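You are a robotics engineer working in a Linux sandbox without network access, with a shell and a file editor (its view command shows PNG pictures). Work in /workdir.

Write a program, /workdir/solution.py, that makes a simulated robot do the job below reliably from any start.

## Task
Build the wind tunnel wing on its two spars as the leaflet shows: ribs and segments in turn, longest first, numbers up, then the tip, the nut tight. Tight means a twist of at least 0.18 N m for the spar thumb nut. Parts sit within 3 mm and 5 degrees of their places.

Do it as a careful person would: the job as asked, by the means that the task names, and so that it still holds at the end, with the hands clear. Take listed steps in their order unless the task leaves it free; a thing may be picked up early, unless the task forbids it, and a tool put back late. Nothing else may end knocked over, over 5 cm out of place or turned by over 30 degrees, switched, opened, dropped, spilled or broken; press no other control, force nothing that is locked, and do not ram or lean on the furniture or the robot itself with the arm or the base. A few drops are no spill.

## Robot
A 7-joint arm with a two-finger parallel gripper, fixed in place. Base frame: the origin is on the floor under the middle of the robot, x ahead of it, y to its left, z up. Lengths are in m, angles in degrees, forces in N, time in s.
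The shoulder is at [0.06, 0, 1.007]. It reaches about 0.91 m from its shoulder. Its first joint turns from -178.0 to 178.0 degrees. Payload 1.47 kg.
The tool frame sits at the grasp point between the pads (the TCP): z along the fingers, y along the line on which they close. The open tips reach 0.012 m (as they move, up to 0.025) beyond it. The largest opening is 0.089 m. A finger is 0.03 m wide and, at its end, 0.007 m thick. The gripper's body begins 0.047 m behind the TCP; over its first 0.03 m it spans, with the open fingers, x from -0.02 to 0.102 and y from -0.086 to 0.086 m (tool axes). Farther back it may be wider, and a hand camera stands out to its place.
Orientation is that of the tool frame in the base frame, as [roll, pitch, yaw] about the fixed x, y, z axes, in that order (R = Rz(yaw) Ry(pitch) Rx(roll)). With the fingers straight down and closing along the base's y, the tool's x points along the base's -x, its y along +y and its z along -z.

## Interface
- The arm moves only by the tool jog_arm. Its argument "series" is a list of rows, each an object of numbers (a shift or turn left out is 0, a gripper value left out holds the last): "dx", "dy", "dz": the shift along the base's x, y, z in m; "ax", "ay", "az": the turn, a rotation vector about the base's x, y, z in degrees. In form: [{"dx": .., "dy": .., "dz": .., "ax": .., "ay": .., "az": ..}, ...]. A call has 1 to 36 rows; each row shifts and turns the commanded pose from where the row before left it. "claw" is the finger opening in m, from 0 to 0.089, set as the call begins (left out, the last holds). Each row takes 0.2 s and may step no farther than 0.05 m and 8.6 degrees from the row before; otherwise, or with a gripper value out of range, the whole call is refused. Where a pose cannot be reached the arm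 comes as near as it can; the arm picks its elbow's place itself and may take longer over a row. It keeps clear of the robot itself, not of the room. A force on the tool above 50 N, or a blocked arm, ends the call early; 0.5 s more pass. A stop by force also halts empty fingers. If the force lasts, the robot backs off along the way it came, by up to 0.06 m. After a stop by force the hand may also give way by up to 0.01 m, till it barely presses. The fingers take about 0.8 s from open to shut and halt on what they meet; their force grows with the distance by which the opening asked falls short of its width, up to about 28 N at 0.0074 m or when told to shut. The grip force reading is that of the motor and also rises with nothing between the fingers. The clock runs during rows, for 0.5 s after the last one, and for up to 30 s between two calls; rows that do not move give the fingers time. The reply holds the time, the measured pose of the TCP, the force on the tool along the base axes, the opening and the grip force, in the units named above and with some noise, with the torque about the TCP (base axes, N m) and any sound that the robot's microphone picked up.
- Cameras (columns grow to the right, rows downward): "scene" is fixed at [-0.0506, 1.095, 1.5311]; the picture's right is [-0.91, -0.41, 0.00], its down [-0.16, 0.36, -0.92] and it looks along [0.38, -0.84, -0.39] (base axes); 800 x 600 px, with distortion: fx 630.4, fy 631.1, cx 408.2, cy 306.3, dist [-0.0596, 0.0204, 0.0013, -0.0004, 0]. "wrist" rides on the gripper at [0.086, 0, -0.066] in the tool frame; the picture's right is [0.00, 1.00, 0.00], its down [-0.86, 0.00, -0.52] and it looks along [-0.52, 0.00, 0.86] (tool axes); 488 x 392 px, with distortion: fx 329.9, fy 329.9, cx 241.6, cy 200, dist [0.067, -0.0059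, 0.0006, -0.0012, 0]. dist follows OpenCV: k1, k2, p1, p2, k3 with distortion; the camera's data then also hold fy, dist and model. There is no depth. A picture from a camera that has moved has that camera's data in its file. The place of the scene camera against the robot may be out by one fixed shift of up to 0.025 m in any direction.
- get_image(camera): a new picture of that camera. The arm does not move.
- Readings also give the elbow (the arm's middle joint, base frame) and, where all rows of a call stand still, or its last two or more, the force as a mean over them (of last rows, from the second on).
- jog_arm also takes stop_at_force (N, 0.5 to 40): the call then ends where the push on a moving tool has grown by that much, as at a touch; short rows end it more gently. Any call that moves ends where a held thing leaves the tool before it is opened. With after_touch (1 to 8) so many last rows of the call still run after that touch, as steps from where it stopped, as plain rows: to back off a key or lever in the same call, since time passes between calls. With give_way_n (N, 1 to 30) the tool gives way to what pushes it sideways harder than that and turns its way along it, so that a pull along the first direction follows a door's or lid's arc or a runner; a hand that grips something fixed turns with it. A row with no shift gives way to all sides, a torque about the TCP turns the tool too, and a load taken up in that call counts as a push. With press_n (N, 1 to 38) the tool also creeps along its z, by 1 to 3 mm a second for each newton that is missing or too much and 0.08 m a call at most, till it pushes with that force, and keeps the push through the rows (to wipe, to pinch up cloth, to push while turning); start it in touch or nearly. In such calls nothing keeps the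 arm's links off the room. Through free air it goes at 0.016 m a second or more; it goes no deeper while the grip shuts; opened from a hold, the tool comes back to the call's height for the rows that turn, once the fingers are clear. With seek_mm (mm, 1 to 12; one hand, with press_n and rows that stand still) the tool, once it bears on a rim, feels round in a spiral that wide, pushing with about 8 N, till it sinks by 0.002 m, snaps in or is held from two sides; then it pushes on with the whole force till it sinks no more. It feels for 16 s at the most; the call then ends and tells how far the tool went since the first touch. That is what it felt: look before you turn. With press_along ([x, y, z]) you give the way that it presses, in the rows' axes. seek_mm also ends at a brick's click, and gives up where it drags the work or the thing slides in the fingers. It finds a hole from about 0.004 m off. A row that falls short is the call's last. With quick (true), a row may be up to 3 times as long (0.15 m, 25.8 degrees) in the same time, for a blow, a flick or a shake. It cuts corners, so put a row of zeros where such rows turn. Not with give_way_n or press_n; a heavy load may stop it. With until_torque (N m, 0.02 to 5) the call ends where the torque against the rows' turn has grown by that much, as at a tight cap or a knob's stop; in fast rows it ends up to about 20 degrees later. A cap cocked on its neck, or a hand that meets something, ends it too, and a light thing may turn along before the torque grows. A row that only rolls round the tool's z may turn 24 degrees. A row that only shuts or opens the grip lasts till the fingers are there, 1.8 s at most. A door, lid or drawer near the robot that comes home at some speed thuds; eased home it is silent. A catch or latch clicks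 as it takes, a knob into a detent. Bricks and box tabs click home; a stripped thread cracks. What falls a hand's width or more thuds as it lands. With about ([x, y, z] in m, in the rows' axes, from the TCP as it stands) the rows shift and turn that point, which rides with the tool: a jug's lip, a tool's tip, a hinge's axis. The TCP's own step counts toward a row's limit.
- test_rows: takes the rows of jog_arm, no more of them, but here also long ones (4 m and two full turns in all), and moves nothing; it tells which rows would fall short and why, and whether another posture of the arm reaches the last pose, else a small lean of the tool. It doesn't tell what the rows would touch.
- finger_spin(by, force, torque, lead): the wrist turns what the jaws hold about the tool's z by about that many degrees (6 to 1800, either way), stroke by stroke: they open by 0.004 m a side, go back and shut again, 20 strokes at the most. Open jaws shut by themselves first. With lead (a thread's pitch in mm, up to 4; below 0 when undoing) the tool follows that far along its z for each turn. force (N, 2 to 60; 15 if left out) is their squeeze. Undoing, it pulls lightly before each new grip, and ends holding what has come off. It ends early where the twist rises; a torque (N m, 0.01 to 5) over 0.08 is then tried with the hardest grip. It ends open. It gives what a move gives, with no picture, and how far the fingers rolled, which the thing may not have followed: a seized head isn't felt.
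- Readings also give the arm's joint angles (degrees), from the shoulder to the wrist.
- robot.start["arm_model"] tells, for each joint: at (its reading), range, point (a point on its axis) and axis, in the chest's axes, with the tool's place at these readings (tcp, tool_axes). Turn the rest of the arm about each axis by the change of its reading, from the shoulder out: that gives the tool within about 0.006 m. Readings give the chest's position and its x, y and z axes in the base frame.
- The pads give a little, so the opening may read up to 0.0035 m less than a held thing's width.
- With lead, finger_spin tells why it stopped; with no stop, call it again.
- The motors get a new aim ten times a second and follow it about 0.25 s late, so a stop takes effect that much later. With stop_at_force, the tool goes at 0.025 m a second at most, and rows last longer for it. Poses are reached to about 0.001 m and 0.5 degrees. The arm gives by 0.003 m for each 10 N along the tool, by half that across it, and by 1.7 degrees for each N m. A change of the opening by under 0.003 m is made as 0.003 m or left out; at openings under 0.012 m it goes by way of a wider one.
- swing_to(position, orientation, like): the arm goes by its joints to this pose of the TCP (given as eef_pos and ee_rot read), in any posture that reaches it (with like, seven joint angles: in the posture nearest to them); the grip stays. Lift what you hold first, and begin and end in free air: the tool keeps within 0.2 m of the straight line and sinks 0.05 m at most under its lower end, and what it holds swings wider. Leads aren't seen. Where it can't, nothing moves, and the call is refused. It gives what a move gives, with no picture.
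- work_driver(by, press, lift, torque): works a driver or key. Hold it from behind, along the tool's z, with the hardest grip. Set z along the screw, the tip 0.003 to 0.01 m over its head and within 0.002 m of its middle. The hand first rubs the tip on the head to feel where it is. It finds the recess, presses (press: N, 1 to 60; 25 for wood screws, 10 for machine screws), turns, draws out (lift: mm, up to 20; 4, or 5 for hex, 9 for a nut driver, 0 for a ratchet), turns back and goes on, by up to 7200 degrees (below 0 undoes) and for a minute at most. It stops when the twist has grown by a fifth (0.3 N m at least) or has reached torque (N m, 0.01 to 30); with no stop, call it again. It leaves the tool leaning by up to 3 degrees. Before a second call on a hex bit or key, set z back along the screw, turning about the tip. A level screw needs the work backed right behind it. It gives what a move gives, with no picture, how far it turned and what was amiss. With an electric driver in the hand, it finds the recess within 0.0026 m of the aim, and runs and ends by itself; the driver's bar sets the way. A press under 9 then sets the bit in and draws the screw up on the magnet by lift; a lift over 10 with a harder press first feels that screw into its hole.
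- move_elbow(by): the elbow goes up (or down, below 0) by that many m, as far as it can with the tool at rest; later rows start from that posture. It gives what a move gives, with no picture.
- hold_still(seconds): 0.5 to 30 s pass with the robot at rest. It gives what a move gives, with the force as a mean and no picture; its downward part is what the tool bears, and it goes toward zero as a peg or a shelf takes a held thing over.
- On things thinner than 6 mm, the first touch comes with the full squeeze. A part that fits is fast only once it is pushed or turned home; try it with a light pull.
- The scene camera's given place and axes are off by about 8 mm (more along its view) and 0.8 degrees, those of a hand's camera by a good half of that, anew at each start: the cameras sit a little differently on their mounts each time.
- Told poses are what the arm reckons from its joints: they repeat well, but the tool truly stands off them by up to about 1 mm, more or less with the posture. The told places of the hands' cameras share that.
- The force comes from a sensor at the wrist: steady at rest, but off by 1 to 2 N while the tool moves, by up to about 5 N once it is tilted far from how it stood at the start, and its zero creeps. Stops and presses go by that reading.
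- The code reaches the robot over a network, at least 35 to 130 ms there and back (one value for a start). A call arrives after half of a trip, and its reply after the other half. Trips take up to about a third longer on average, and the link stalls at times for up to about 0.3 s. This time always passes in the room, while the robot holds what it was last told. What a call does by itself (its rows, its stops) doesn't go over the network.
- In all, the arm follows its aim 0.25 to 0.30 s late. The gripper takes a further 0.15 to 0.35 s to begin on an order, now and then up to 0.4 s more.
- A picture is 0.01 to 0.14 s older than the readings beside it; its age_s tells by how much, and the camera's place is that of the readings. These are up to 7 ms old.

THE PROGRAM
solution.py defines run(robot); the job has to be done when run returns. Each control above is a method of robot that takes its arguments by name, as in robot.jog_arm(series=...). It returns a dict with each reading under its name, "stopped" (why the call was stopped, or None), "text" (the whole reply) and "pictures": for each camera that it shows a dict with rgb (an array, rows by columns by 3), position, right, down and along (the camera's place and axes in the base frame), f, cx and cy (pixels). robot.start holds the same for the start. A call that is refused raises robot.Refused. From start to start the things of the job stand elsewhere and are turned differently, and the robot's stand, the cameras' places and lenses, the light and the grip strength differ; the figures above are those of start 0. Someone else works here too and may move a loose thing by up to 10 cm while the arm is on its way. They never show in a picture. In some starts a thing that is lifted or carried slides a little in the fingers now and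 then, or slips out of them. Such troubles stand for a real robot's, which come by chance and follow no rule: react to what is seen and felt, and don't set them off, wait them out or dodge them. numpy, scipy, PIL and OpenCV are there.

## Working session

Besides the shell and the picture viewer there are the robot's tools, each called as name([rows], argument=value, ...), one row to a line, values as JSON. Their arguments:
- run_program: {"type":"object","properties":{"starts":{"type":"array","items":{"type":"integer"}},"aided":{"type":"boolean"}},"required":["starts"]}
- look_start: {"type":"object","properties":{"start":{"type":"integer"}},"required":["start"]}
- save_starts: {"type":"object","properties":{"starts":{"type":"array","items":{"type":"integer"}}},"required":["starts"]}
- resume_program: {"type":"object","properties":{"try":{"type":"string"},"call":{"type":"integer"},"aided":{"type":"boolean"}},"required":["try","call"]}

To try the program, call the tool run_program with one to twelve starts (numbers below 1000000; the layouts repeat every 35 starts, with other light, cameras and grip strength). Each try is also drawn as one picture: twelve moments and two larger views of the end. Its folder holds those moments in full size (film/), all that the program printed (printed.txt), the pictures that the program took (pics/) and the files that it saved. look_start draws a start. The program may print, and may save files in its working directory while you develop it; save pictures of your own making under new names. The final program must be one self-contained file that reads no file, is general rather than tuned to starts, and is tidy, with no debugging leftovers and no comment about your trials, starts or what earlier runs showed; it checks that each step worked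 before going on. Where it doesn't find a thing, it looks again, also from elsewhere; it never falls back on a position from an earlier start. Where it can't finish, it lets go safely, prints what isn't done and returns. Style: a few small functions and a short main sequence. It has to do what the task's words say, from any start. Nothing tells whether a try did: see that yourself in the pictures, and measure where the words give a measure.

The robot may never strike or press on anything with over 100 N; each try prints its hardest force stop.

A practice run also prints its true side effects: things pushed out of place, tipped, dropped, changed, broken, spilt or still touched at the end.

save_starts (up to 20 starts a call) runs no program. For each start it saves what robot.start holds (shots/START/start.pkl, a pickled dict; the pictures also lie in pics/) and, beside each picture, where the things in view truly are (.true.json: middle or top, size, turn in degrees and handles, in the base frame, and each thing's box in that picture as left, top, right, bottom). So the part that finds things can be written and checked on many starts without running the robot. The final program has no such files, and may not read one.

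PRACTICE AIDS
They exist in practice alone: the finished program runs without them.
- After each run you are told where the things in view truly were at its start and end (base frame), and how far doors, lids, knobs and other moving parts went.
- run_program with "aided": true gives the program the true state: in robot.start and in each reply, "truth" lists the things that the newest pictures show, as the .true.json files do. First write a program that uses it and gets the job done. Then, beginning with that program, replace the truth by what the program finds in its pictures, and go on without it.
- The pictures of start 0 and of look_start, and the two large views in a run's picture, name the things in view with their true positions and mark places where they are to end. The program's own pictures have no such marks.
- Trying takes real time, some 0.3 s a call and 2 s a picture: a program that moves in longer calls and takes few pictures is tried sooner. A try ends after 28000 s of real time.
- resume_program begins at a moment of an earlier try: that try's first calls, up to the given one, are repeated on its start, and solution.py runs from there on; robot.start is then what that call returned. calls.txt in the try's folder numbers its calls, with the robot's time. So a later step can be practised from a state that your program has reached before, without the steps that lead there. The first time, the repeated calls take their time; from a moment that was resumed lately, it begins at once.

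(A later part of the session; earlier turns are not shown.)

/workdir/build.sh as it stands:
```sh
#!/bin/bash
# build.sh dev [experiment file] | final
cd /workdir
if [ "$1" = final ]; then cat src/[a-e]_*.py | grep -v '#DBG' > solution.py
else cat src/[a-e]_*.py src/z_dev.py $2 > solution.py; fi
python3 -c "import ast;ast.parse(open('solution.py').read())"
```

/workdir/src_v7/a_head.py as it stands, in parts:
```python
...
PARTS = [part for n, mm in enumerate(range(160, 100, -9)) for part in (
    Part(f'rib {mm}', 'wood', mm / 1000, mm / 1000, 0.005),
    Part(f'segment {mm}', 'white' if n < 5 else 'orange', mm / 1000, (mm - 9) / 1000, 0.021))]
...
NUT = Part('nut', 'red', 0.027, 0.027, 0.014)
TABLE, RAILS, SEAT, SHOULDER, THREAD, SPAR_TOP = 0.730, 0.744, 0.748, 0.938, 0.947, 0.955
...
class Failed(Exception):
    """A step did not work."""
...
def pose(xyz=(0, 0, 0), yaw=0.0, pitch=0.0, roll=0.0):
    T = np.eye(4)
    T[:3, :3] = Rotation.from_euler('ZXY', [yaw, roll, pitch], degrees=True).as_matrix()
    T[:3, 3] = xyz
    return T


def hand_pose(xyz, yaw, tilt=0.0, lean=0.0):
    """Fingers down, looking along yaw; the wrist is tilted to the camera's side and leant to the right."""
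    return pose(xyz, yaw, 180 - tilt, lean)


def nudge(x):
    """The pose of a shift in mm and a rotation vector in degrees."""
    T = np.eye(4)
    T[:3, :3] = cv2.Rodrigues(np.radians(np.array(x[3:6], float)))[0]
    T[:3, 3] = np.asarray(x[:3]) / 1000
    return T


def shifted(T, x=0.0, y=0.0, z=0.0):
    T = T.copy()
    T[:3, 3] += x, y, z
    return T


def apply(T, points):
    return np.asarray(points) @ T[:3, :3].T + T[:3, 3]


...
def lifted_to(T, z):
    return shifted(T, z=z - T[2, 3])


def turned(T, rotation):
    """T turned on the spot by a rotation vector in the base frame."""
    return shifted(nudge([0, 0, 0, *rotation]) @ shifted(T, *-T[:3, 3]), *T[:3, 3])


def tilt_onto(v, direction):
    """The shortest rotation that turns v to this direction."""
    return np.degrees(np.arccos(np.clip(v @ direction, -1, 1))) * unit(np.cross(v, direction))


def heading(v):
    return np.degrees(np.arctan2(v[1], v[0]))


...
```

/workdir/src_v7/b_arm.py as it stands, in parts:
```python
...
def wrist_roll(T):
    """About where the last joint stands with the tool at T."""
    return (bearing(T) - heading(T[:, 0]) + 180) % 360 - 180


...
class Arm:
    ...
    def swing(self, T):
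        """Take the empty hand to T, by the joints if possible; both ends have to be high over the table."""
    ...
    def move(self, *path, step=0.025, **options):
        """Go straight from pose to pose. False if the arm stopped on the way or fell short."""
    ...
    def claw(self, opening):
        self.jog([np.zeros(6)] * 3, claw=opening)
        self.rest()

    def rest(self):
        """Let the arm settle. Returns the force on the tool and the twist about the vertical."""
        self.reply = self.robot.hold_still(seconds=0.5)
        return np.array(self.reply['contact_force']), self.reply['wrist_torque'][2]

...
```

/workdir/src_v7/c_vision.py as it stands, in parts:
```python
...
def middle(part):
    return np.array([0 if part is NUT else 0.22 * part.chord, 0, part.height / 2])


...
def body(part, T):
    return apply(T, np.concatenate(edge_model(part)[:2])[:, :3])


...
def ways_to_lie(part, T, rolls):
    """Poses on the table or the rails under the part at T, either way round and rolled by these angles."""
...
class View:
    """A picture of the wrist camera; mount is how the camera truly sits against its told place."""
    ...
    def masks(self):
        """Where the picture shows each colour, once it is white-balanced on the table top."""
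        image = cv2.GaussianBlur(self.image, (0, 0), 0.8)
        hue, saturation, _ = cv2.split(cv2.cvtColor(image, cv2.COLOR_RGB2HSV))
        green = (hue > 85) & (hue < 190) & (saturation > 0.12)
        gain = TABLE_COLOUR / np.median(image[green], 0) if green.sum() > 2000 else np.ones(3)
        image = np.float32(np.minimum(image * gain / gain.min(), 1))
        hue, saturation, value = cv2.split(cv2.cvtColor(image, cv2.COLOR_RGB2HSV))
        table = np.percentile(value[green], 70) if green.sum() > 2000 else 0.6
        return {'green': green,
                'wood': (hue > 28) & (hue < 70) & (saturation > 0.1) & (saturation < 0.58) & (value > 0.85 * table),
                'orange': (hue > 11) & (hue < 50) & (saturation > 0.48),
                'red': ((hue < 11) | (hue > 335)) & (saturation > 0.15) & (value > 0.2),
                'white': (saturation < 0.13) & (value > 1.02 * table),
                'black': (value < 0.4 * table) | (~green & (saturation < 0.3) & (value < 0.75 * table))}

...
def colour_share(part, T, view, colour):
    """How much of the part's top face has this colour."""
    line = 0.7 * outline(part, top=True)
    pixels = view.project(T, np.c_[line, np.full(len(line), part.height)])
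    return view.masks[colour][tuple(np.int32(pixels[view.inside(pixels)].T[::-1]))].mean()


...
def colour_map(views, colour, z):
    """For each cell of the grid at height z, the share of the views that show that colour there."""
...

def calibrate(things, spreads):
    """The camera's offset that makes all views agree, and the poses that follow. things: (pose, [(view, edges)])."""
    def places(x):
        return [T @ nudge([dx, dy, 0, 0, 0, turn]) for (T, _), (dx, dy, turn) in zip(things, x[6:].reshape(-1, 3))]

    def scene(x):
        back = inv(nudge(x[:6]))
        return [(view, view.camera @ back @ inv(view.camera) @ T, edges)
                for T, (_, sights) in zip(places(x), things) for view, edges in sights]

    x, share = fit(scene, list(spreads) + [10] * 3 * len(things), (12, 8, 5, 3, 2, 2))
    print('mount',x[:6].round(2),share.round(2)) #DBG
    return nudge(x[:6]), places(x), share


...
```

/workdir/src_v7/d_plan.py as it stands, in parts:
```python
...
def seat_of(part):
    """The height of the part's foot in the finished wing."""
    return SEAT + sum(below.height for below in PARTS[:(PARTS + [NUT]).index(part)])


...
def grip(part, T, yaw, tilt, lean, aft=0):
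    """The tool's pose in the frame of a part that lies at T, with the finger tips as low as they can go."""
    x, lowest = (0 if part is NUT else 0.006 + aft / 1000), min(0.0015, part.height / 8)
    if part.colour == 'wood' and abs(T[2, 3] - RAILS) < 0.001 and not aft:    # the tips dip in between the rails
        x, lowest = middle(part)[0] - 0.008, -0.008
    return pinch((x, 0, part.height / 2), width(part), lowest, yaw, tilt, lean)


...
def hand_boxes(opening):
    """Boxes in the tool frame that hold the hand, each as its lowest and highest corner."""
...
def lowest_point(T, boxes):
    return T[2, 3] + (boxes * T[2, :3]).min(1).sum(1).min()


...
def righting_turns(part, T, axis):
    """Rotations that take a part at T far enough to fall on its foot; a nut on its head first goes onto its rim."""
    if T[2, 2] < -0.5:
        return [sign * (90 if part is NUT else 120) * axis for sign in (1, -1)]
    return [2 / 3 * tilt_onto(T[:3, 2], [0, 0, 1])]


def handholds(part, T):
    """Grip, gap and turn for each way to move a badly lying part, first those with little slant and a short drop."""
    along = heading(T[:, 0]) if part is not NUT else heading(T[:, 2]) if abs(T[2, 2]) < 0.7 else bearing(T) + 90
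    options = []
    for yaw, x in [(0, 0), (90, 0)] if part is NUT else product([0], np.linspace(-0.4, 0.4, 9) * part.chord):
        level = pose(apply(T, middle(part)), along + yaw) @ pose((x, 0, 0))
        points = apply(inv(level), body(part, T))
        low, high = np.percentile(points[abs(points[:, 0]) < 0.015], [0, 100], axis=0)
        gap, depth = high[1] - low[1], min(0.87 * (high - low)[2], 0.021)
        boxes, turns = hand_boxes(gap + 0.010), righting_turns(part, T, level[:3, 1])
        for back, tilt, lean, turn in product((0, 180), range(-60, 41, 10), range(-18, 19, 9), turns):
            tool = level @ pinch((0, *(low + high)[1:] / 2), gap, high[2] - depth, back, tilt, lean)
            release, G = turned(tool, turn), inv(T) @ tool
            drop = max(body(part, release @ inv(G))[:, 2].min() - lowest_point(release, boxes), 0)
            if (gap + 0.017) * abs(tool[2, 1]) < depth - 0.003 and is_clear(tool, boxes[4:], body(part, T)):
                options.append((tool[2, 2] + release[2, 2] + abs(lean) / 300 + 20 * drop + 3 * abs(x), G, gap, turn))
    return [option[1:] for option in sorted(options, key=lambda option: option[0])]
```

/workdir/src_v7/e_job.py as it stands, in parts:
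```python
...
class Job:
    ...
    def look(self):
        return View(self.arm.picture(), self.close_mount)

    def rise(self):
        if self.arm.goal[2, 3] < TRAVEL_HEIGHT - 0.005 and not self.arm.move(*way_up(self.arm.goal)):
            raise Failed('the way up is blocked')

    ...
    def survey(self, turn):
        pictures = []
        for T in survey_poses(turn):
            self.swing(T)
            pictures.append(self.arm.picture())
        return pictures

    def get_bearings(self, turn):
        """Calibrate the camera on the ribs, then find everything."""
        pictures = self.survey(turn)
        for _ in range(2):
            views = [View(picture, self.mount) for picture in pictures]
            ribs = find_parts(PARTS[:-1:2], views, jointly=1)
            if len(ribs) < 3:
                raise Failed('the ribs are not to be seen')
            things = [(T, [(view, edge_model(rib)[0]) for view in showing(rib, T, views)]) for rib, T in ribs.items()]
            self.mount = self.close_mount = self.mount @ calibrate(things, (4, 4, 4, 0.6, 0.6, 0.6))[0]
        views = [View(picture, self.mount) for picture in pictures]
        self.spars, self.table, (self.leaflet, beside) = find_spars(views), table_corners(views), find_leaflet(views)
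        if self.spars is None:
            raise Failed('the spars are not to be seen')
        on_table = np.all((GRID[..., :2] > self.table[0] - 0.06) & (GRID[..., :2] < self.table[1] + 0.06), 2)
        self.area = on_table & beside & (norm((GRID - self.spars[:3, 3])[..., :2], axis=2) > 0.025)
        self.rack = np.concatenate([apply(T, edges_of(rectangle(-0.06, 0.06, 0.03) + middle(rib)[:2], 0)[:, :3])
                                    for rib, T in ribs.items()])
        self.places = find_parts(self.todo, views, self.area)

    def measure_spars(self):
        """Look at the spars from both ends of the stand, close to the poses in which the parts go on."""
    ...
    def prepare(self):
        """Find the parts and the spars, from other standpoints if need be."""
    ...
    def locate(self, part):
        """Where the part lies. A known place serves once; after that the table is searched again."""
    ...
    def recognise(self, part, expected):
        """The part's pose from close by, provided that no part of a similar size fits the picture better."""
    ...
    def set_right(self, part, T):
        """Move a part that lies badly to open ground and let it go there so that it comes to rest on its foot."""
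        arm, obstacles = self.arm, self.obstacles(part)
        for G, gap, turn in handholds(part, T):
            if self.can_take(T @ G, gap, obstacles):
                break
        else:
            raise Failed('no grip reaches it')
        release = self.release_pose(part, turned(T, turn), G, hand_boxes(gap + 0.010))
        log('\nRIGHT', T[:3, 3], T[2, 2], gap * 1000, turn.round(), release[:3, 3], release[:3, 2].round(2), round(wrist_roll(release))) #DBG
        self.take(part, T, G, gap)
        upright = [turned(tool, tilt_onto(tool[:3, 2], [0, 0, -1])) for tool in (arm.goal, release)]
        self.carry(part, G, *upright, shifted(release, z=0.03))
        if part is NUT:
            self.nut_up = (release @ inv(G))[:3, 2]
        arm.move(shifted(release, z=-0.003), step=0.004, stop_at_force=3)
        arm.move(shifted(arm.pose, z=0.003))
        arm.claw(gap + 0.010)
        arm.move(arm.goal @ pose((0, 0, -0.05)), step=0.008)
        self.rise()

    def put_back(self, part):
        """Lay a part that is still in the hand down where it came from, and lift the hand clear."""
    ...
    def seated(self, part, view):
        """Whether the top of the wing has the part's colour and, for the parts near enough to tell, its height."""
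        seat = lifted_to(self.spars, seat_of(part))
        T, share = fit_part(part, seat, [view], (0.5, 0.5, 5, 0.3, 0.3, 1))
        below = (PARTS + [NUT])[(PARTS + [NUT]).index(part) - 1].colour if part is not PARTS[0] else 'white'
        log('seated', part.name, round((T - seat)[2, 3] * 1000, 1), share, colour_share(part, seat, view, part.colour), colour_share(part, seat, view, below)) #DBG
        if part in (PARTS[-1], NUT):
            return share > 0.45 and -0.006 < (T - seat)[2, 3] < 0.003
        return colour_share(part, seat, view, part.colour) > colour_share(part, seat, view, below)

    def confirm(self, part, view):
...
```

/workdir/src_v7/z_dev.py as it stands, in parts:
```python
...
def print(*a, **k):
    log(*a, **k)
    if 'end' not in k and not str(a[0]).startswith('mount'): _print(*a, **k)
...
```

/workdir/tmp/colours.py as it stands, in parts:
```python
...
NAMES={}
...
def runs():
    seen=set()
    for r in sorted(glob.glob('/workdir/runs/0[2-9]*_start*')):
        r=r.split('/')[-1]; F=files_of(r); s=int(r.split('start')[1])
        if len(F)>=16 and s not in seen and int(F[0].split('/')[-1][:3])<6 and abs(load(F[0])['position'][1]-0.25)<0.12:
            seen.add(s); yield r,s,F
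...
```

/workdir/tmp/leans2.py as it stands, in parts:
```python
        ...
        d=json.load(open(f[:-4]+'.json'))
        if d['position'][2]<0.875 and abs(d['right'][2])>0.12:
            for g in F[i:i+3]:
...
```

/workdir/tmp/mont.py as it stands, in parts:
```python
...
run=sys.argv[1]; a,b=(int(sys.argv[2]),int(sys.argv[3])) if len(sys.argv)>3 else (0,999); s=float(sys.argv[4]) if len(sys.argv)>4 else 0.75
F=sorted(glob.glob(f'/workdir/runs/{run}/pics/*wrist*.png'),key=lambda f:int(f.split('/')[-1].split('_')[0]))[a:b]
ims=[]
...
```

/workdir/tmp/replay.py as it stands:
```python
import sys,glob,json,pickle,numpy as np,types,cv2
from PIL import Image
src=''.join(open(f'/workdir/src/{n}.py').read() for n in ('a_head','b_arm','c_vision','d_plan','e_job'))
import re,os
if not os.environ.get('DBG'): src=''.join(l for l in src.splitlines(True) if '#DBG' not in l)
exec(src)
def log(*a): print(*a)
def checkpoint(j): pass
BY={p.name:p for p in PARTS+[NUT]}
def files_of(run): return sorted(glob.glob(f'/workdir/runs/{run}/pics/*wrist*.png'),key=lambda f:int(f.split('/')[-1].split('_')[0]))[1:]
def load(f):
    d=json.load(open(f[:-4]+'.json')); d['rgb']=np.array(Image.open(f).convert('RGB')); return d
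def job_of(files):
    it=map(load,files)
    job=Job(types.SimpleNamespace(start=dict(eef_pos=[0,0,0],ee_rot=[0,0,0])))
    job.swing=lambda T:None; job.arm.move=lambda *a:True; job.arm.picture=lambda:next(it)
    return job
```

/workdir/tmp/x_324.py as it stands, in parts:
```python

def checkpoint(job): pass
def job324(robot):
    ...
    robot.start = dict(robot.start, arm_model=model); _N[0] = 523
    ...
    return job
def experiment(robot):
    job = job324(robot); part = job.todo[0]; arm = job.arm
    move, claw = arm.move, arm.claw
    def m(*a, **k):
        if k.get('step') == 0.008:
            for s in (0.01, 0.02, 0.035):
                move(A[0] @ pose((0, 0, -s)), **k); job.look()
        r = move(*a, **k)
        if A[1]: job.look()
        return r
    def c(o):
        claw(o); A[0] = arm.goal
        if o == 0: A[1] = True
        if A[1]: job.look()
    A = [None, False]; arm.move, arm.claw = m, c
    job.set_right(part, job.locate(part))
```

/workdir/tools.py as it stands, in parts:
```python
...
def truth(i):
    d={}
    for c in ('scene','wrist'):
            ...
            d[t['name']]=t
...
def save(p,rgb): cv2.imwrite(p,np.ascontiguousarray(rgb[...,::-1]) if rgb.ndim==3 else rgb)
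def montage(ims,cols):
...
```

View /workdir/tmp/o.png

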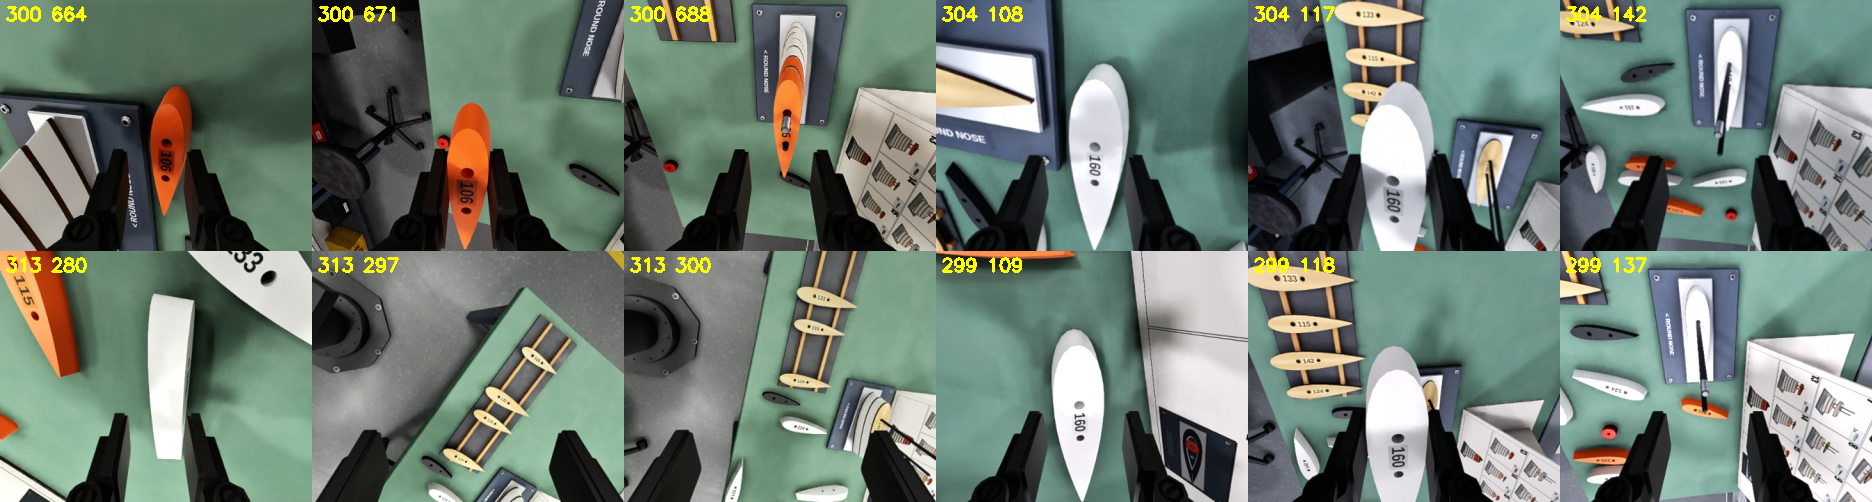

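```bash
cd /workdir; cp -r src src_v7b 2>/dev/null; cat tmp/ed.py; python - <<'EOF'
s=open('/workdir/tmp/x_324.py').read()
open('/workdir/tmp/x_324base.py','w').write(s[:s.index('def experiment')])
EOF
cat tmp/x_324base.py - > tmp/x_touch.py <<'EOF'
def experiment(robot):
    job = job324(robot); arm = job.arm
    job.swing(hand_pose((0.50, -0.15, 1.05), 160)); arm.claw(0.032)
    for th in (45, 50, 55, 60, 66):
        T = hand_pose((0.50, -0.15, 0.82), 160, 0, th)
        plan = TABLE - lowest_point(lifted_to(T, 0), hand_boxes(0.032))
        arm.move(lifted_to(T, 0.85), lifted_to(T, plan + 0.006))
        arm.rest(); ok = arm.move(lifted_to(T, plan - 0.02), step=0.002, stop_at_force=2.5); arm.rest()
        print(th, 'plan', round(plan, 4), 'touch', not ok, round(arm.pose[2, 3], 4), arm.reply['contact_force'], arm.reply['wrist_torque'])
        arm.move(lifted_to(T, 0.85))
    job.rise()
EOF
./build.sh dev tmp/x_touch.py
```

```text
def sub(p,a,b):
    s=open(p).read(); assert s.count(a)==1,(p,a,s.count(a)); open(p,'w').write(s.replace(a,b))
def between(p,a,b,new):
    s=open(p).read(); i=s.index(a); j=s.index(b,i); open(p,'w').write(s[:i]+new+s[j:])
A,B,C,D,E=['/workdir/src/'+n for n in ('a_head.py','b_arm.py','c_vision.py','d_plan.py','e_job.py')]
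```

resume_program(try="050_start324", call=523)

```text
start 324: the program ran to its end; ended at 941 s after 29 calls; force stops 0; side effects: none; picture: runs/053_start324/film.png
truly, at the start (base frame, m): first wing rib middle [0.477, 0.311, 0.746], turned -7.0 degrees; first wing segment middle [0.495, -0.087, 0.74], turned 2.0 degrees; second wing rib middle [0.491, 0.429, 0.746], turned -7.0 degrees; second wing segment middle [0.649, -0.255, 0.741], turned -7.0 degrees; third wing rib middle [0.455, 0.136, 0.746], turned -7.0 degrees; third wing segment middle [0.476, -0.163, 0.74], turned 176.0 degrees; fourth wing rib middle [0.47, 0.253, 0.746], turned -7.0 degrees; fourth wing segment middle [0.443, -0.39, 0.74], turned 27.0 degrees; fifth wing rib middle [0.448, 0.077, 0.746], turned -7.0 degrees; fifth wing segment middle [0.441, 0.007, 0.741], turned -10.0 degrees; sixth wing rib middle [0.463, 0.194, 0.746], turned -7.0 degrees; sixth wing segment middle [0.45, -0.299, 0.74], turned 165.0 degrees; seventh wing rib middle [0.484, 0.37, 0.746], turned -7.0 degrees; seventh wing segment middle [0.672, -0.099, 0.74], turned -26.0 degrees; wing tip middle [0.655, 0.221, 0.736], turned -79.0 degrees; spar thumb nut middle [0.701, -0.374, 0.737], turned 99.0 degrees
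truly, at the end (base frame, m): first wing rib middle [0.651, 0.03, 0.75], turned -90.0 degrees; first wing segment middle [0.65, 0.03, 0.763], turned -91.0 degrees; second wing rib middle [0.651, 0.032, 0.776], turned -91.0 degrees; second wing segment middle [0.65, 0.032, 0.789], turned -91.0 degrees; third wing rib middle [0.651, 0.034, 0.802], turned -91.0 degrees; third wing segment middle [0.651, 0.034, 0.815], turned -91.0 degrees; fourth wing rib middle [0.651, 0.036, 0.828], turned -91.0 degrees; fourth wing segment middle [0.651, 0.035, 0.841], turned -90.0 degrees; fifth wing rib middle [0.652, 0.037, 0.854], turned -90.0 degrees; fifth wing segment middle [0.651, 0.037, 0.867], turned -90.0 degrees; sixth wing rib middle [0.651, 0.04, 0.88], turned -90.0 degrees; sixth wing segment middle [0.543, -0.287, 0.741], turned 144.0 degrees; seventh wing rib middle [0.484, 0.371, 0.746], turned -7.0 degrees; seventh wing segment middle [0.672, -0.099, 0.74], turned -26.0 degrees; wing tip middle [0.655, 0.221, 0.736], turned -79.0 degrees; spar thumb nut middle [0.701, -0.374, 0.737], turned 99.0 degrees
45 plan 0.7654 touch True 0.7635 [-0.7, -1.3, 1.0] [0.18, -0.11, 0.02]
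50 plan 0.7652 touch True 0.764 [-0.6, -1.3, 1.7] [0.23, -0.11, 0.01]
55 plan 0.7683 touch True 0.7642 [-0.7, -1.6, 2.2] [0.2, -0.13, 0.04]
60 plan 0.7742 touch True 0.7651 [-1.4, -1.4, 0.6] [0.18, -0.15, 0.1]
66 plan 0.7808 touch True 0.7718 [-1.3, -1.0, 1.9] [0.26, -0.14, 0.09]
```

```bash
cd /workdir; python - <<'EOF'
import sys; sys.path.insert(0,'tmp'); from ed import *
sub(D,"    return [2 / 3 * tilt_onto(T[:3, 2], [0, 0, 1])]","    return [(0.67 if part is NUT else 0.57) * tilt_onto(T[:3, 2], [0, 0, 1])]")
sub(D,'''def handholds(part, T):
    """Grip, gap and turn for each way to move a badly lying part, first those with little slant and a short drop."""
''','''def handholds(part, T):
    """Grip, gap and turn for each way to move a badly lying part, first those with little slant and a short drop.

    A part on its side is taken square and by its upper half, so that its edge can be set on the table at a slant.
    """
    share, leans = (0.42, [0]) if abs(T[2, 2]) < 0.5 and part is not NUT else (0.87, range(-18, 19, 9))
''')
sub(D,"min(0.87 * (high - low)[2], 0.021)","min(share * (high - low)[2], 0.021)")
sub(D,"hand_boxes(gap + 0.010), righting_turns","hand_boxes(gap + 0.005), righting_turns")
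sub(D,"range(-60, 41, 10), range(-18, 19, 9), turns)","range(-60, 41, 10), leans, turns)")
sub(E,"G, hand_boxes(gap + 0.010))\n        log(","G, hand_boxes(gap + 0.005))\n        log(")
sub(E,'''        arm.move(shifted(release, z=-0.003), step=0.004, stop_at_force=3)
        arm.move(shifted(arm.pose, z=0.003))
        arm.claw(gap + 0.010)
        arm.move(arm.goal @ pose((0, 0, -0.05)), step=0.008)
''','''        arm.move(shifted(release, z=-0.001), step=0.003, stop_at_force=3)
        arm.claw(gap + 0.005)
        arm.move(arm.goal @ pose((0, 0, -0.004)))
        arm.move(arm.goal @ pose((0, 0, -0.046)), step=0.008, claw=gap + 0.012)
''')
EOF
cat > tmp/hh.py <<'EOF'
exec(open('/workdir/tmp/replay.py').read())
for n in ('segment 160','segment 133','segment 115','segment 106','tip'):
    part=BY[n]; T=next(ways_to_lie(part,pose((0.55,-0.2,TABLE),30),[93]))
    T=shifted(T,z=TABLE-body(part,T)[:,2].min())
    H=handholds(part,T); print(n,len(H))
    for G,gap,turn in H[:6:2]:
        rel=turned(T@G,turn); P=rel@inv(G)
        print('  ',round(gap*1000,1),norm(turn).round(),'tool z',(T@G)[2,2].round(2),rel[2,2:3].round(2),'roll',np.degrees(np.arcsin(abs(rel[2,1]))).round(),'part low - hand low',round(1000*(body(part,P)[:,2].min()-lowest_point(rel,hand_boxes(gap+0.005))),1), G[:3,3].round(4))
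EOF
python tmp/hh.py; ./build.sh dev tmp/x_324.py
```

```text
segment 160 196
   22.7 53.0 tool z -1.0 [-0.6] roll 53.0 part low - hand low -1.5 [0.0352 0.0281 0.009 ]
   22.7 53.0 tool z -0.98 [-0.59] roll 53.0 part low - hand low -1.0 [0.0395 0.0303 0.0089]
   22.7 53.0 tool z -0.98 [-0.59] roll 53.0 part low - hand low -1.0 [0.0309 0.0303 0.0089]
segment 133 198
   22.4 53.0 tool z -1.0 [-0.6] roll 53.0 part low - hand low 0.5 [0.0293 0.0277 0.009 ]
   22.4 53.0 tool z -0.98 [-0.59] roll 53.0 part low - hand low 1.1 [0.0249 0.0299 0.0089]
   22.4 53.0 tool z -0.98 [-0.59] roll 53.0 part low - hand low 1.1 [0.0336 0.0299 0.0089]
segment 115 198
   22.2 53.0 tool z -1.0 [-0.6] roll 53.0 part low - hand low 1.9 [0.0253 0.0275 0.009 ]
   22.3 53.0 tool z -1.0 [-0.6] roll 53.0 part low - hand low 1.9 [0.0138 0.0275 0.009 ]
   22.2 53.0 tool z -0.98 [-0.59] roll 53.0 part low - hand low 2.4 [0.0296 0.0297 0.0089]
segment 106 198
   22.1 53.0 tool z -1.0 [-0.6] roll 53.0 part low - hand low 2.6 [0.0233 0.0273 0.009 ]
   22.1 53.0 tool z -1.0 [-0.6] roll 53.0 part low - hand low 2.6 [0.0127 0.0273 0.009 ]
   22.0 53.0 tool z -1.0 [-0.6] roll 53.0 part low - hand low 2.7 [0.0339 0.0271 0.0091]
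tip 198
   13.1 53.0 tool z -1.0 [-0.6] roll 53.0 part low - hand low 4.6 [0.0213 0.0269 0.0046]
   13.1 53.0 tool z -1.0 [-0.6] roll 53.0 part low - hand low 4.5 [0.0116 0.0269 0.0046]
   13.0 53.0 tool z -1.0 [-0.6] roll 53.0 part low - hand low 4.6 [0.031  0.0268 0.0046]
```

```bash
cd /workdir; sed -i 's/arm.move(shifted(release, z=-0.001), step=0.003/arm.move(shifted(release, z=-0.002), step=0.003/' src/e_job.py
cat tmp/x_324base.py - > tmp/x_r2.py <<'EOF'
def experiment(robot):
    global righting_turns
    job = job324(robot); arm = job.arm; real = righting_turns
    claw = arm.claw
    def c(o):
        claw(o)
        if 0 < o < 0.05 and arm.goal[2, 3] < 0.83: print('release', arm.reply['contact_force'], round(arm.pose[2, 3], 4)); job.look()
    arm.claw = c
    def state(part):
        T = job.locate(part); print(part.name, 'up', round(T[2, 2], 2), T[:3, 3].round(3)); return T
    def lay(part, T, angle):
        global righting_turns
        righting_turns = lambda part, T, axis: [angle * T[:3, 0]]
        job.set_right(part, T); righting_turns = real
    def cure(part):
        for _ in range(3):
            T = state(part)
            if T[2, 2] > 0.85: return T
            try: job.set_right(part, T)
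            except Failed as e: print(e); job.put_back(part)
        return state(part)
    s115, _, s106, tip, nut = job.todo
    cure(s115)
    T = state(s106)
    for angle in (75, -75):
        lay(s106, T, angle); T = cure(s106)
    lay(tip, state(tip), 88); cure(tip)
EOF
./build.sh dev tmp/x_r2.py
```

```text
(no output)
```

resume_program(try="050_start324", call=523)

```text
start 324: the program ran to its end; ended at 1322 s after 270 calls; force stops 0; side effects: none; picture: runs/054_start324/film.png
truly, at the start (base frame, m): first wing rib middle [0.477, 0.311, 0.746], turned -7.0 degrees; first wing segment middle [0.495, -0.087, 0.74], turned 2.0 degrees; second wing rib middle [0.491, 0.429, 0.746], turned -7.0 degrees; second wing segment middle [0.649, -0.255, 0.741], turned -7.0 degrees; third wing rib middle [0.455, 0.136, 0.746], turned -7.0 degrees; third wing segment middle [0.476, -0.163, 0.74], turned 176.0 degrees; fourth wing rib middle [0.47, 0.253, 0.746], turned -7.0 degrees; fourth wing segment middle [0.443, -0.39, 0.74], turned 27.0 degrees; fifth wing rib middle [0.448, 0.077, 0.746], turned -7.0 degrees; fifth wing segment middle [0.441, 0.007, 0.741], turned -10.0 degrees; sixth wing rib middle [0.463, 0.194, 0.746], turned -7.0 degrees; sixth wing segment middle [0.45, -0.299, 0.74], turned 165.0 degrees; seventh wing rib middle [0.484, 0.37, 0.746], turned -7.0 degrees; seventh wing segment middle [0.672, -0.099, 0.74], turned -26.0 degrees; wing tip middle [0.655, 0.221, 0.736], turned -79.0 degrees; spar thumb nut middle [0.701, -0.374, 0.737], turned 99.0 degrees
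truly, at the end (base frame, m): first wing rib middle [0.651, 0.03, 0.75], turned -90.0 degrees; first wing segment middle [0.65, 0.03, 0.763], turned -91.0 degrees; second wing rib middle [0.651, 0.032, 0.776], turned -91.0 degrees; second wing segment middle [0.65, 0.032, 0.789], turned -91.0 degrees; third wing rib middle [0.651, 0.034, 0.802], turned -91.0 degrees; third wing segment middle [0.651, 0.034, 0.815], turned -91.0 degrees; fourth wing rib middle [0.651, 0.036, 0.828], turned -91.0 degrees; fourth wing segment middle [0.651, 0.035, 0.841], turned -90.0 degrees; fifth wing rib middle [0.652, 0.037, 0.854], turned -90.0 degrees; fifth wing segment middle [0.651, 0.037, 0.867], turned -90.0 degrees; sixth wing rib middle [0.651, 0.04, 0.88], turned -90.0 degrees; sixth wing segment middle [0.542, -0.329, 0.74], turned 148.0 degrees; seventh wing rib middle [0.484, 0.371, 0.746], turned -7.0 degrees; seventh wing segment middle [0.493, -0.116, 0.74], turned 159.0 degrees; wing tip middle [0.657, 0.226, 0.736], turned -117.0 degrees; spar thumb nut middle [0.701, -0.374, 0.737], turned 99.0 degrees
segment 115 up -0.04 [ 0.558 -0.311  0.743]
release [1.3, 0.4, -0.5] 0.7641
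segment 115 up 1.0 [ 0.576 -0.318  0.73 ]
segment 106 up 1.0 [ 0.651 -0.089  0.73 ]
release [1.3, 0.2, -1.0] 0.7859
segment 106 up 0.18 [0.555 0.077 0.741]
it does not lie as it seemed to
segment 106 up -0.05 [0.574 0.076 0.744]
release [-0.7, -0.9, 0.8] 0.7635
segment 106 up 1.0 [ 0.512 -0.124  0.73 ]
release [1.1, 0.4, -1.0] 0.7678
segment 106 up 1.0 [ 0.515 -0.125  0.73 ]
tip up 1.0 [0.652 0.242 0.73 ]
release [0.5, -1.1, 0.5] 0.7895
tip up 1.0 [0.668 0.246 0.73 ]
```

```bash
cd /workdir; cat > tmp/mont2.py <<'EOF'
import sys,glob,cv2,json,numpy as np
sys.path.insert(0,'/workdir'); from tools import montage
run=sys.argv[1]; s=float(sys.argv[2]) if len(sys.argv)>2 else 0.55
F=sorted(glob.glob(f'/workdir/runs/{run}/pics/*wrist*.png'),key=lambda f:int(f.split('/')[-1].split('_')[0]))
ims=[]
for f in F:
    if json.load(open(f[:-4]+'.json'))['position'][2]>0.885: continue
    im=cv2.resize(cv2.imread(f),None,fx=s,fy=s,interpolation=cv2.INTER_AREA); cv2.putText(im,f.split('/')[-1].split('_')[0],(5,20),0,0.6,(0,255,255),2); ims.append(im)
cv2.imwrite('/workdir/tmp/o.png',montage(ims,int(1900/ims[0].shape[1])))
EOF
python tmp/mont2.py 054_start324; grep "^seen\|^askew\|^RIGHT" runs/054_start324/log.txt | cut -c1-150
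```

```text
RIGHT [ 0.5578 -0.3106  0.743 ] -0.04 21.94 [ 43. -31.   0.] [ 0.5469 -0.3142  0.7641] [ 0.46  0.64 -0.61] 3
seen segment 115 [ 0.5581 -0.3105  0.7453] 144.22 0.97 [0.73]
askew [-77.2  51.6  -3.4]
seen segment 115 [ 0.558  -0.3102  0.7445] 144.22 0.95 [0.92]
askew [-76.7  51.8  -3. ]
RIGHT [ 0.6513 -0.0894  0.73  ] 1.0 23.5 [ 67. -33.   0.] [ 0.5912 -0.2102  0.7887] [ 0.42  0.87 -0.26] 4
seen segment 106 [ 0.6504 -0.0886  0.73  ] -26.11 0.91 [0.45]
seen segment 106 [ 0.65   -0.0884  0.73  ] -26.07 0.83 [0.41]
RIGHT [0.5553 0.0767 0.7406] 0.18 24.59 [  1. -45.   0.] [ 0.4784 -0.1453  0.7647] [ 0.35  0.62 -0.7 ] 11
seen segment 106 [0.5741 0.0759 0.7438] 89.79 0.94 [0.74]
askew [ -3.2 -92.6   3. ]
RIGHT [0.5741 0.0759 0.7438] -0.05 22.0 [ 0. 53. -0.] [ 0.4919 -0.1059  0.7643] [-0.14 -0.78 -0.6 ] -4
seen segment 106 [0.5744 0.0758 0.7445] 89.76 0.94 [0.71]
askew [ -3.5 -92.3   3.3]
seen segment 106 [0.5743 0.076  0.7439] 89.77 0.96 [0.76]
askew [ -3.4 -93.    3.2]
RIGHT [ 0.5117 -0.1238  0.73  ] 1.0 23.14 [ 74. -10.  -0.] [ 0.4791 -0.1449  0.7696] [ 0.39  0.74 -0.54] 9
seen segment 106 [ 0.5113 -0.1241  0.73  ] 172.2 0.91 [0.44]
seen segment 106 [ 0.5112 -0.1241  0.73  ] 172.23 0.83 [0.4]
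RIGHT [0.6518 0.2422 0.73  ] 1.0 21.21 [ 17. -86.  -0.] [0.636  0.267  0.7914] [ 0.86 -0.47 -0.19] -36
seen tip [0.6516 0.2417 0.73  ] -78.73 0.88 []
seen tip [0.6517 0.2413 0.73  ] -78.7 0.81 []
```

View /workdir/tmp/o.png

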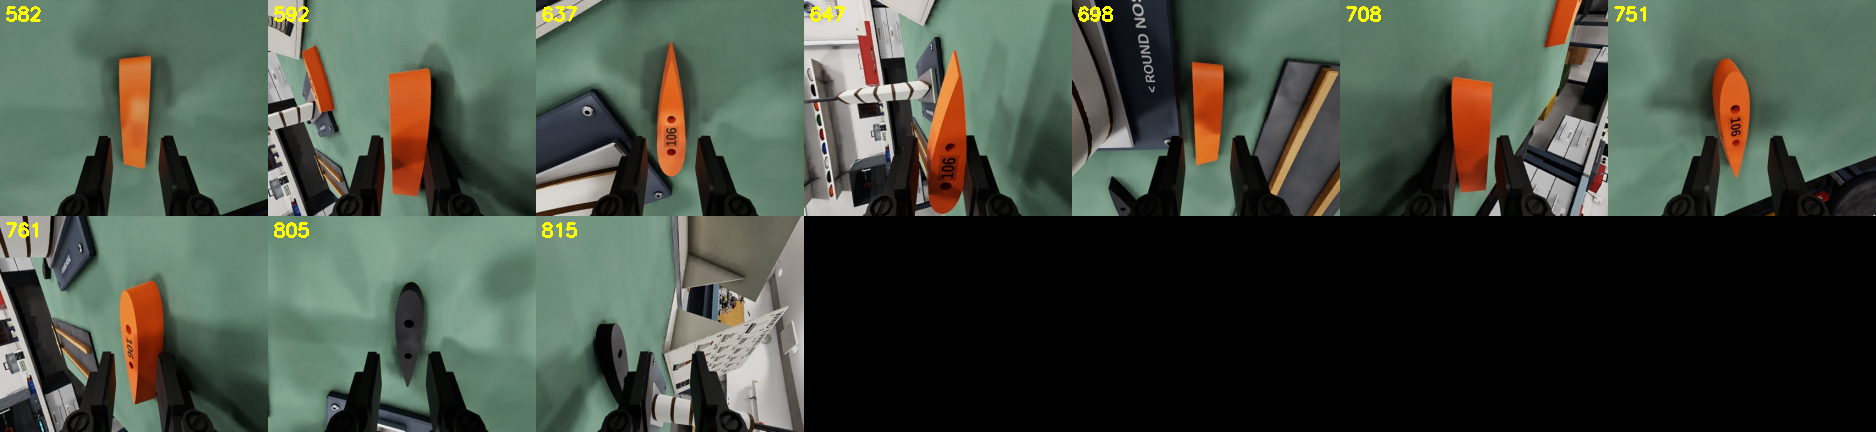

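```bash
cd /workdir; grep -h "^seated" runs/04[0-4]*/log.txt runs/03[5-9]*/log.txt | grep -v "nut\|tip" | awk '{print $(NF-1), $NF}' | python3 -c "
import sys,numpy as np
a=np.loadtxt(sys.stdin); print(len(a)); i=np.argsort(a[:,0]-a[:,1])[:12]; print(a[i].tolist()); print(np.sort(a[:,0])[:12])"
cat > tmp/d318c.py <<'EOF'
exec(open('/workdir/tmp/replay.py').read())
sys.path.insert(0,'/workdir'); from tools import montage
F=files_of('050_start318'); job=job_of(F); job.prepare(); ims=[]
C=[f for f in F[16:] if json.load(open(f[:-4]+'.json'))['position'][2]<1.12]
k=0
for i,f in enumerate(C):
    d=load(f)
    if i%4==3:
        part=PARTS[i//4]; v=View(d,job.close_mount); seat=lifted_to(job.spars,seat_of(part))
        print(part.name,{c:round(float(colour_share(part,seat,v,c)),2) for c in ('wood','white','orange')},np.median(v.image[v.masks['green']],0).round(2))
    if i%4==3 or i%8==5: ims.append(cv2.resize(d['rgb'],None,fx=0.64,fy=0.64,interpolation=cv2.INTER_AREA))
Image.fromarray(montage(ims,6)).save('/workdir/tmp/o.png')
EOF
python tmp/d318c.py
```

```text
431
[[0.74, 0.39], [0.61, 0.18], [0.71, 0.24], [0.5, 0.0], [0.71, 0.16], [0.74, 0.16], [0.71, 0.11], [0.74, 0.13], [0.74, 0.11], [0.74, 0.11], [0.71, 0.08], [0.71, 0.08]]
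[0.5  0.61 0.66 0.66 0.68 0.68 0.68 0.68 0.68 0.68 0.68 0.68]
rib 160 {'wood': 0.55, 'white': 0.16, 'orange': 0.0} [0.58 0.79 0.65]
segment 160 {'wood': 0.0, 'white': 0.71, 'orange': 0.0} [0.66 0.89 0.74]
rib 151 {'wood': 0.58, 'white': 0.13, 'orange': 0.0} [0.63 0.85 0.7 ]
segment 151 {'wood': 0.0, 'white': 0.71, 'orange': 0.0} [0.61 0.82 0.68]
rib 142 {'wood': 0.61, 'white': 0.29, 'orange': 0.0} [0.65 0.87 0.73]
segment 142 {'wood': 0.0, 'white': 0.68, 'orange': 0.0} [0.7  0.94 0.78]
rib 133 {'wood': 0.42, 'white': 0.39, 'orange': 0.0} [0.61 0.83 0.68]
segment 133 {'wood': 0.0, 'white': 0.82, 'orange': 0.0} [0.6  0.8  0.66]
rib 124 {'wood': 0.63, 'white': 0.42, 'orange': 0.0} [0.67 0.9  0.75]
segment 124 {'wood': 0.0, 'white': 0.87, 'orange': 0.0} [0.62 0.84 0.69]
rib 115 {'wood': 0.47, 'white': 0.39, 'orange': 0.0} [0.61 0.83 0.68]
segment 115 {'wood': 0.08, 'white': 0.0, 'orange': 0.87} [0.65 0.87 0.72]
```

View /workdir/tmp/o.png

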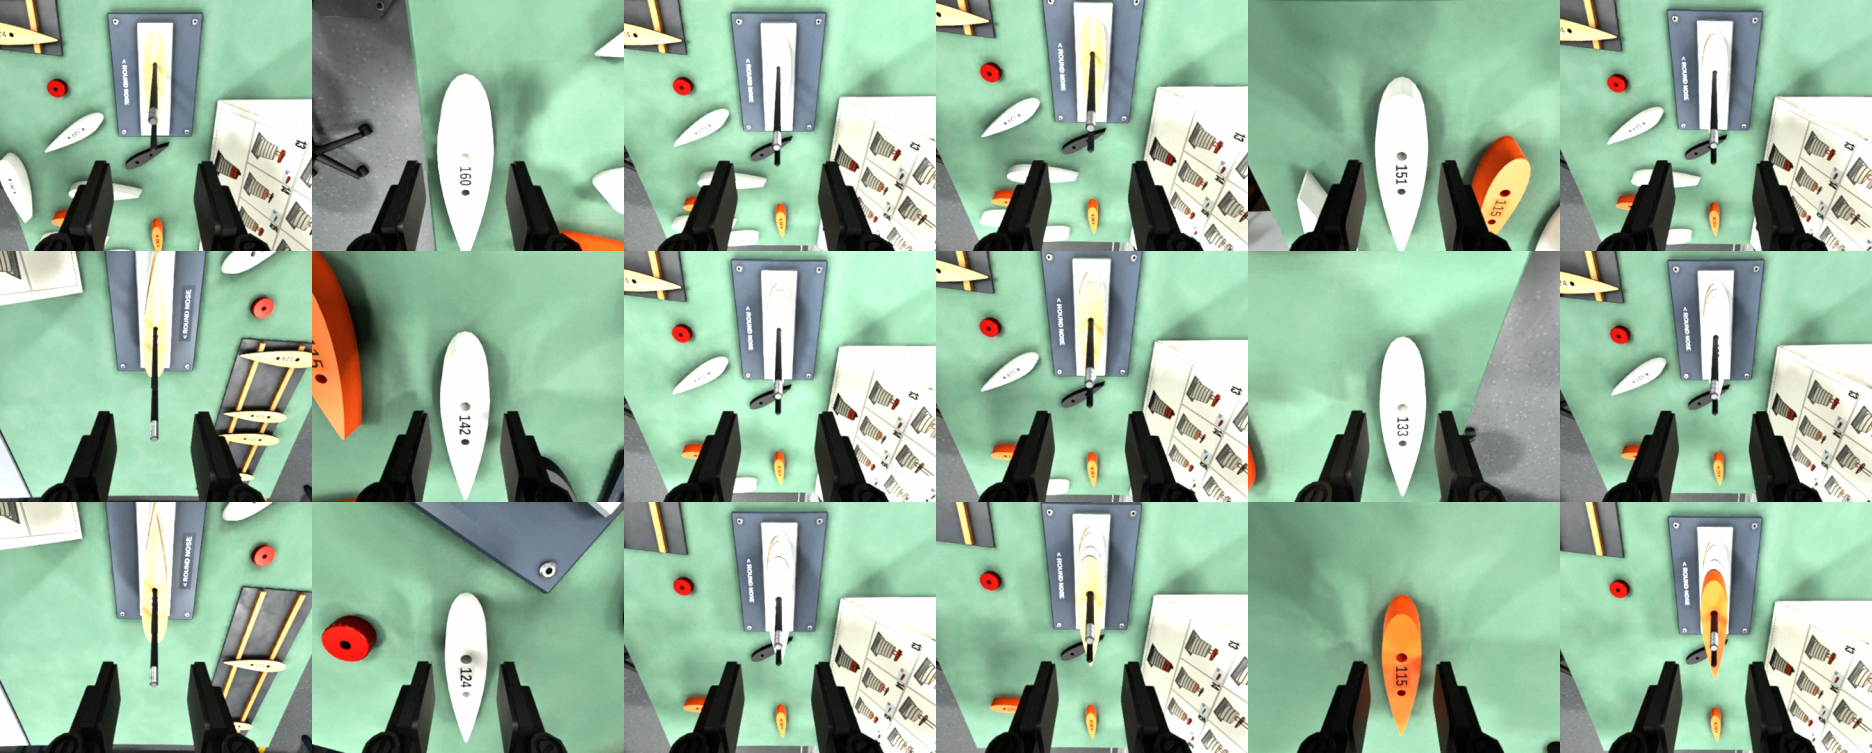

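```bash
cd /workdir; python - <<'EOF'
import sys; sys.path.insert(0,'tmp'); from ed import *
sub(C,'''        return {'green': green,
                'wood': (hue > 28) & (hue < 70) & (saturation > 0.1) & (saturation < 0.58) & (value > 0.85 * table),
''','''        washed = (saturation < 0.13) & (value > 0.97) & (table > 0.75)    # overexposed: wood and white look alike
        wood = (hue > 28) & (hue < 70) & (saturation > 0.1) & (saturation < 0.58) & (value > 0.85 * table)
        return {'green': green, 'washed': washed, 'wood': wood | washed,
''')
sub(C,"'white': (saturation < 0.13) & (value > 1.02 * table),","'white': (saturation < 0.13) & (value > 1.02 * table) | washed,")
sub(C,'''def calibrate(things''','''def rough_mount(pictures):
    """The shift of the camera across its view at which the ribs of all pictures lie best on top of each other."""
    def agreement(mount):
        return np.sum(colour_map([View(picture, mount) for picture in pictures], 'wood', RAILS) ** 2)

    return max((nudge([x, y, 0, 0, 0, 0]) for x, y in product(range(-12, 13, 6), repeat=2)), key=agreement)


def calibrate(things''')
sub(E,'''        pictures = self.survey(turn)
        for _ in range(2):
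''','''        pictures = self.survey(turn)
        self.mount = rough_mount(pictures)
        log('rough', self.mount[:2, 3] * 1000) #DBG
        for _ in range(3):
''')
sub(E,'''            self.mount = self.close_mount = self.mount @ calibrate(things, (4, 4, 4, 0.6, 0.6, 0.6))[0]
''','''            offset, _, share = calibrate(things, (4, 4, 4, 0.6, 0.6, 0.6))
            self.mount = self.close_mount = self.mount @ offset
        if share < 0.6:
            raise Failed('the pictures do not agree')
''')
sub(E,'''        return colour_share(part, seat, view, part.colour) > colour_share(part, seat, view, below)
''','''        own, other, washed = (colour_share(part, seat, view, colour) for colour in (part.colour, below, 'washed'))
        return own > other - washed
''')
EOF
cat > tmp/evalprep.py <<'EOF'
import os; os.environ['OMP_NUM_THREADS']=os.environ['OPENBLAS_NUM_THREADS']='1'
exec(open('/workdir/tmp/colours.py').read().split("if __name__")[0])
import multiprocessing as mp,time,io,contextlib
cv2.setNumThreads(1)
_load=load
def one(a):
    global load,calibrate
    (r,s,F),target=a
    med=np.median([np.median((v:=View(_load(f))).image[v.masks['green']][:,1]) for f in F[:10]])
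    k=target/med if target else 1
    def load(f):
        d=_load(f); d['rgb']=np.uint8(np.minimum(d['rgb']*k,255)); return d
    shares=[]; cal=calibrate
    def calibrate(*a):
        o=cal(*a); shares.append(round(float(o[2]),2)); return o
    job=job_of(F if s!=320 else F[:10]+F[20:]); t=time.time(); out=[]
    try: job.get_bearings(0); job.measure_spars()
    except Failed as e: out.append('FAILED '+str(e))
    calibrate=cal
    tr=truth(s%35); P=job.places
    for n,p in NAMES.items():
        if p not in P: out.append(p.name+' MISSING'); continue
        if n not in tr: continue
        d=norm(apply(P[p],middle(p))-tr[n]['centre'])*1000; a=0 if p is NUT else (heading(P[p][:,0])-tr[n]['yaw']+180)%360-180
        tilt=np.degrees(np.arccos(min(1,P[p][2,2])))
        if d>5 or abs(a)>4 or tilt>1: out.append(f'{p.name} d{d:.0f} a{a:.0f} t{tilt:.0f}')
    return s,target,round(time.time()-t),shares,(job.mount[:3,3]*1000).round(1),None if job.spars is None else job.spars[:2,3].round(4),out
if __name__=='__main__':
    targets=[float(x) for x in sys.argv[1].split(',')]
    R=[r for r in runs() if (str(r[1]) in sys.argv[2:] if len(sys.argv)>2 else r[1]>=280)]
    with mp.Pool(2) as pool:
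        for r in pool.imap(one,[(r,t) for r in R for t in targets]): print(*r,flush=True)
EOF
python tmp/evalprep.py 0 318 320 322 312
```

```text
312 0.0 63 [0.94, 0.94, 0.94, 0.85] [ 4.6  2.7 -2.1] [0.7507 0.0147] []
318 0.0 65 [0.92, 0.92, 0.92, 0.76] [ 0.1 -0.8  0.8] [ 0.6514 -0.0342] []
320 0.0 70 [0.93, 0.93, 0.93, 0.87] [-1.2  6.7  1.6] [0.7009 0.0647] ['tip d1 a-0 t1']
322 0.0 61 [0.94, 0.94, 0.95, 0.83] [ 3.6 -5.3  5.1] [0.7014 0.0145] []
```

```bash
cd /workdir; python - <<'EOF'
import sys; sys.path.insert(0,'tmp'); from ed import *
sub(E,"        for _ in range(3):\n            views = [View(picture, self.mount) for picture in pictures]\n            ribs","        for _ in range(2):\n            views = [View(picture, self.mount) for picture in pictures]\n            ribs")
EOF
(python tmp/evalprep.py 0.87,0.97,0.4 280 284 289 294 299 303 309 315 317 321 325 > tmp/ev_bright.txt 2>&1 &) 
cat tmp/x_324base.py - > tmp/x_r3.py <<'EOF'
def experiment(robot):
    global righting_turns
    job = job324(robot); arm = job.arm; real = righting_turns
    claw = arm.claw
    def c(o):
        claw(o)
        if 0 < o < 0.05 and arm.goal[2, 3] < 0.84: print('release', arm.reply['contact_force'], round(arm.pose[2, 3], 4)); job.look()
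    arm.claw = c
    def state(part):
        T = job.locate(part); print(part.name, 'up', round(T[2, 2], 2), T[:3, 3].round(3)); return T
    def lay(part, T, angle):
        global righting_turns
        righting_turns = lambda part, T, axis: [angle * axis, -angle * axis]
        job.set_right(part, T); righting_turns = real
    def cure(part):
        for _ in range(5):
            try:
                T = state(part)
                if T[2, 2] > 0.85:
                    tool = shifted(T @ grip(part, T, 0, 0, 0), z=0.06) if part is not NUT else None
                    if tool is None: return T
                    if abs(wrist_roll(tool)) > 120: tool = shifted(T @ grip(part, T, 180, 0, 0), z=0.06)
                    job.swing(lifted_to(tool, 1.05)); arm.move(tool); return job.recognise(part, T)
                job.set_right(part, T)
            except Failed as e: print(e); job.put_back(part)
    s115, _, s106, tip, nut = job.todo
    T = cure(s115); lay(s115, T, 120); cure(s115)
    lay(nut, state(nut), 90); cure(nut)
    lay(s106, state(s106), 120); cure(s106)
EOF
./build.sh dev tmp/x_r3.py
```

```text
(no output)
```

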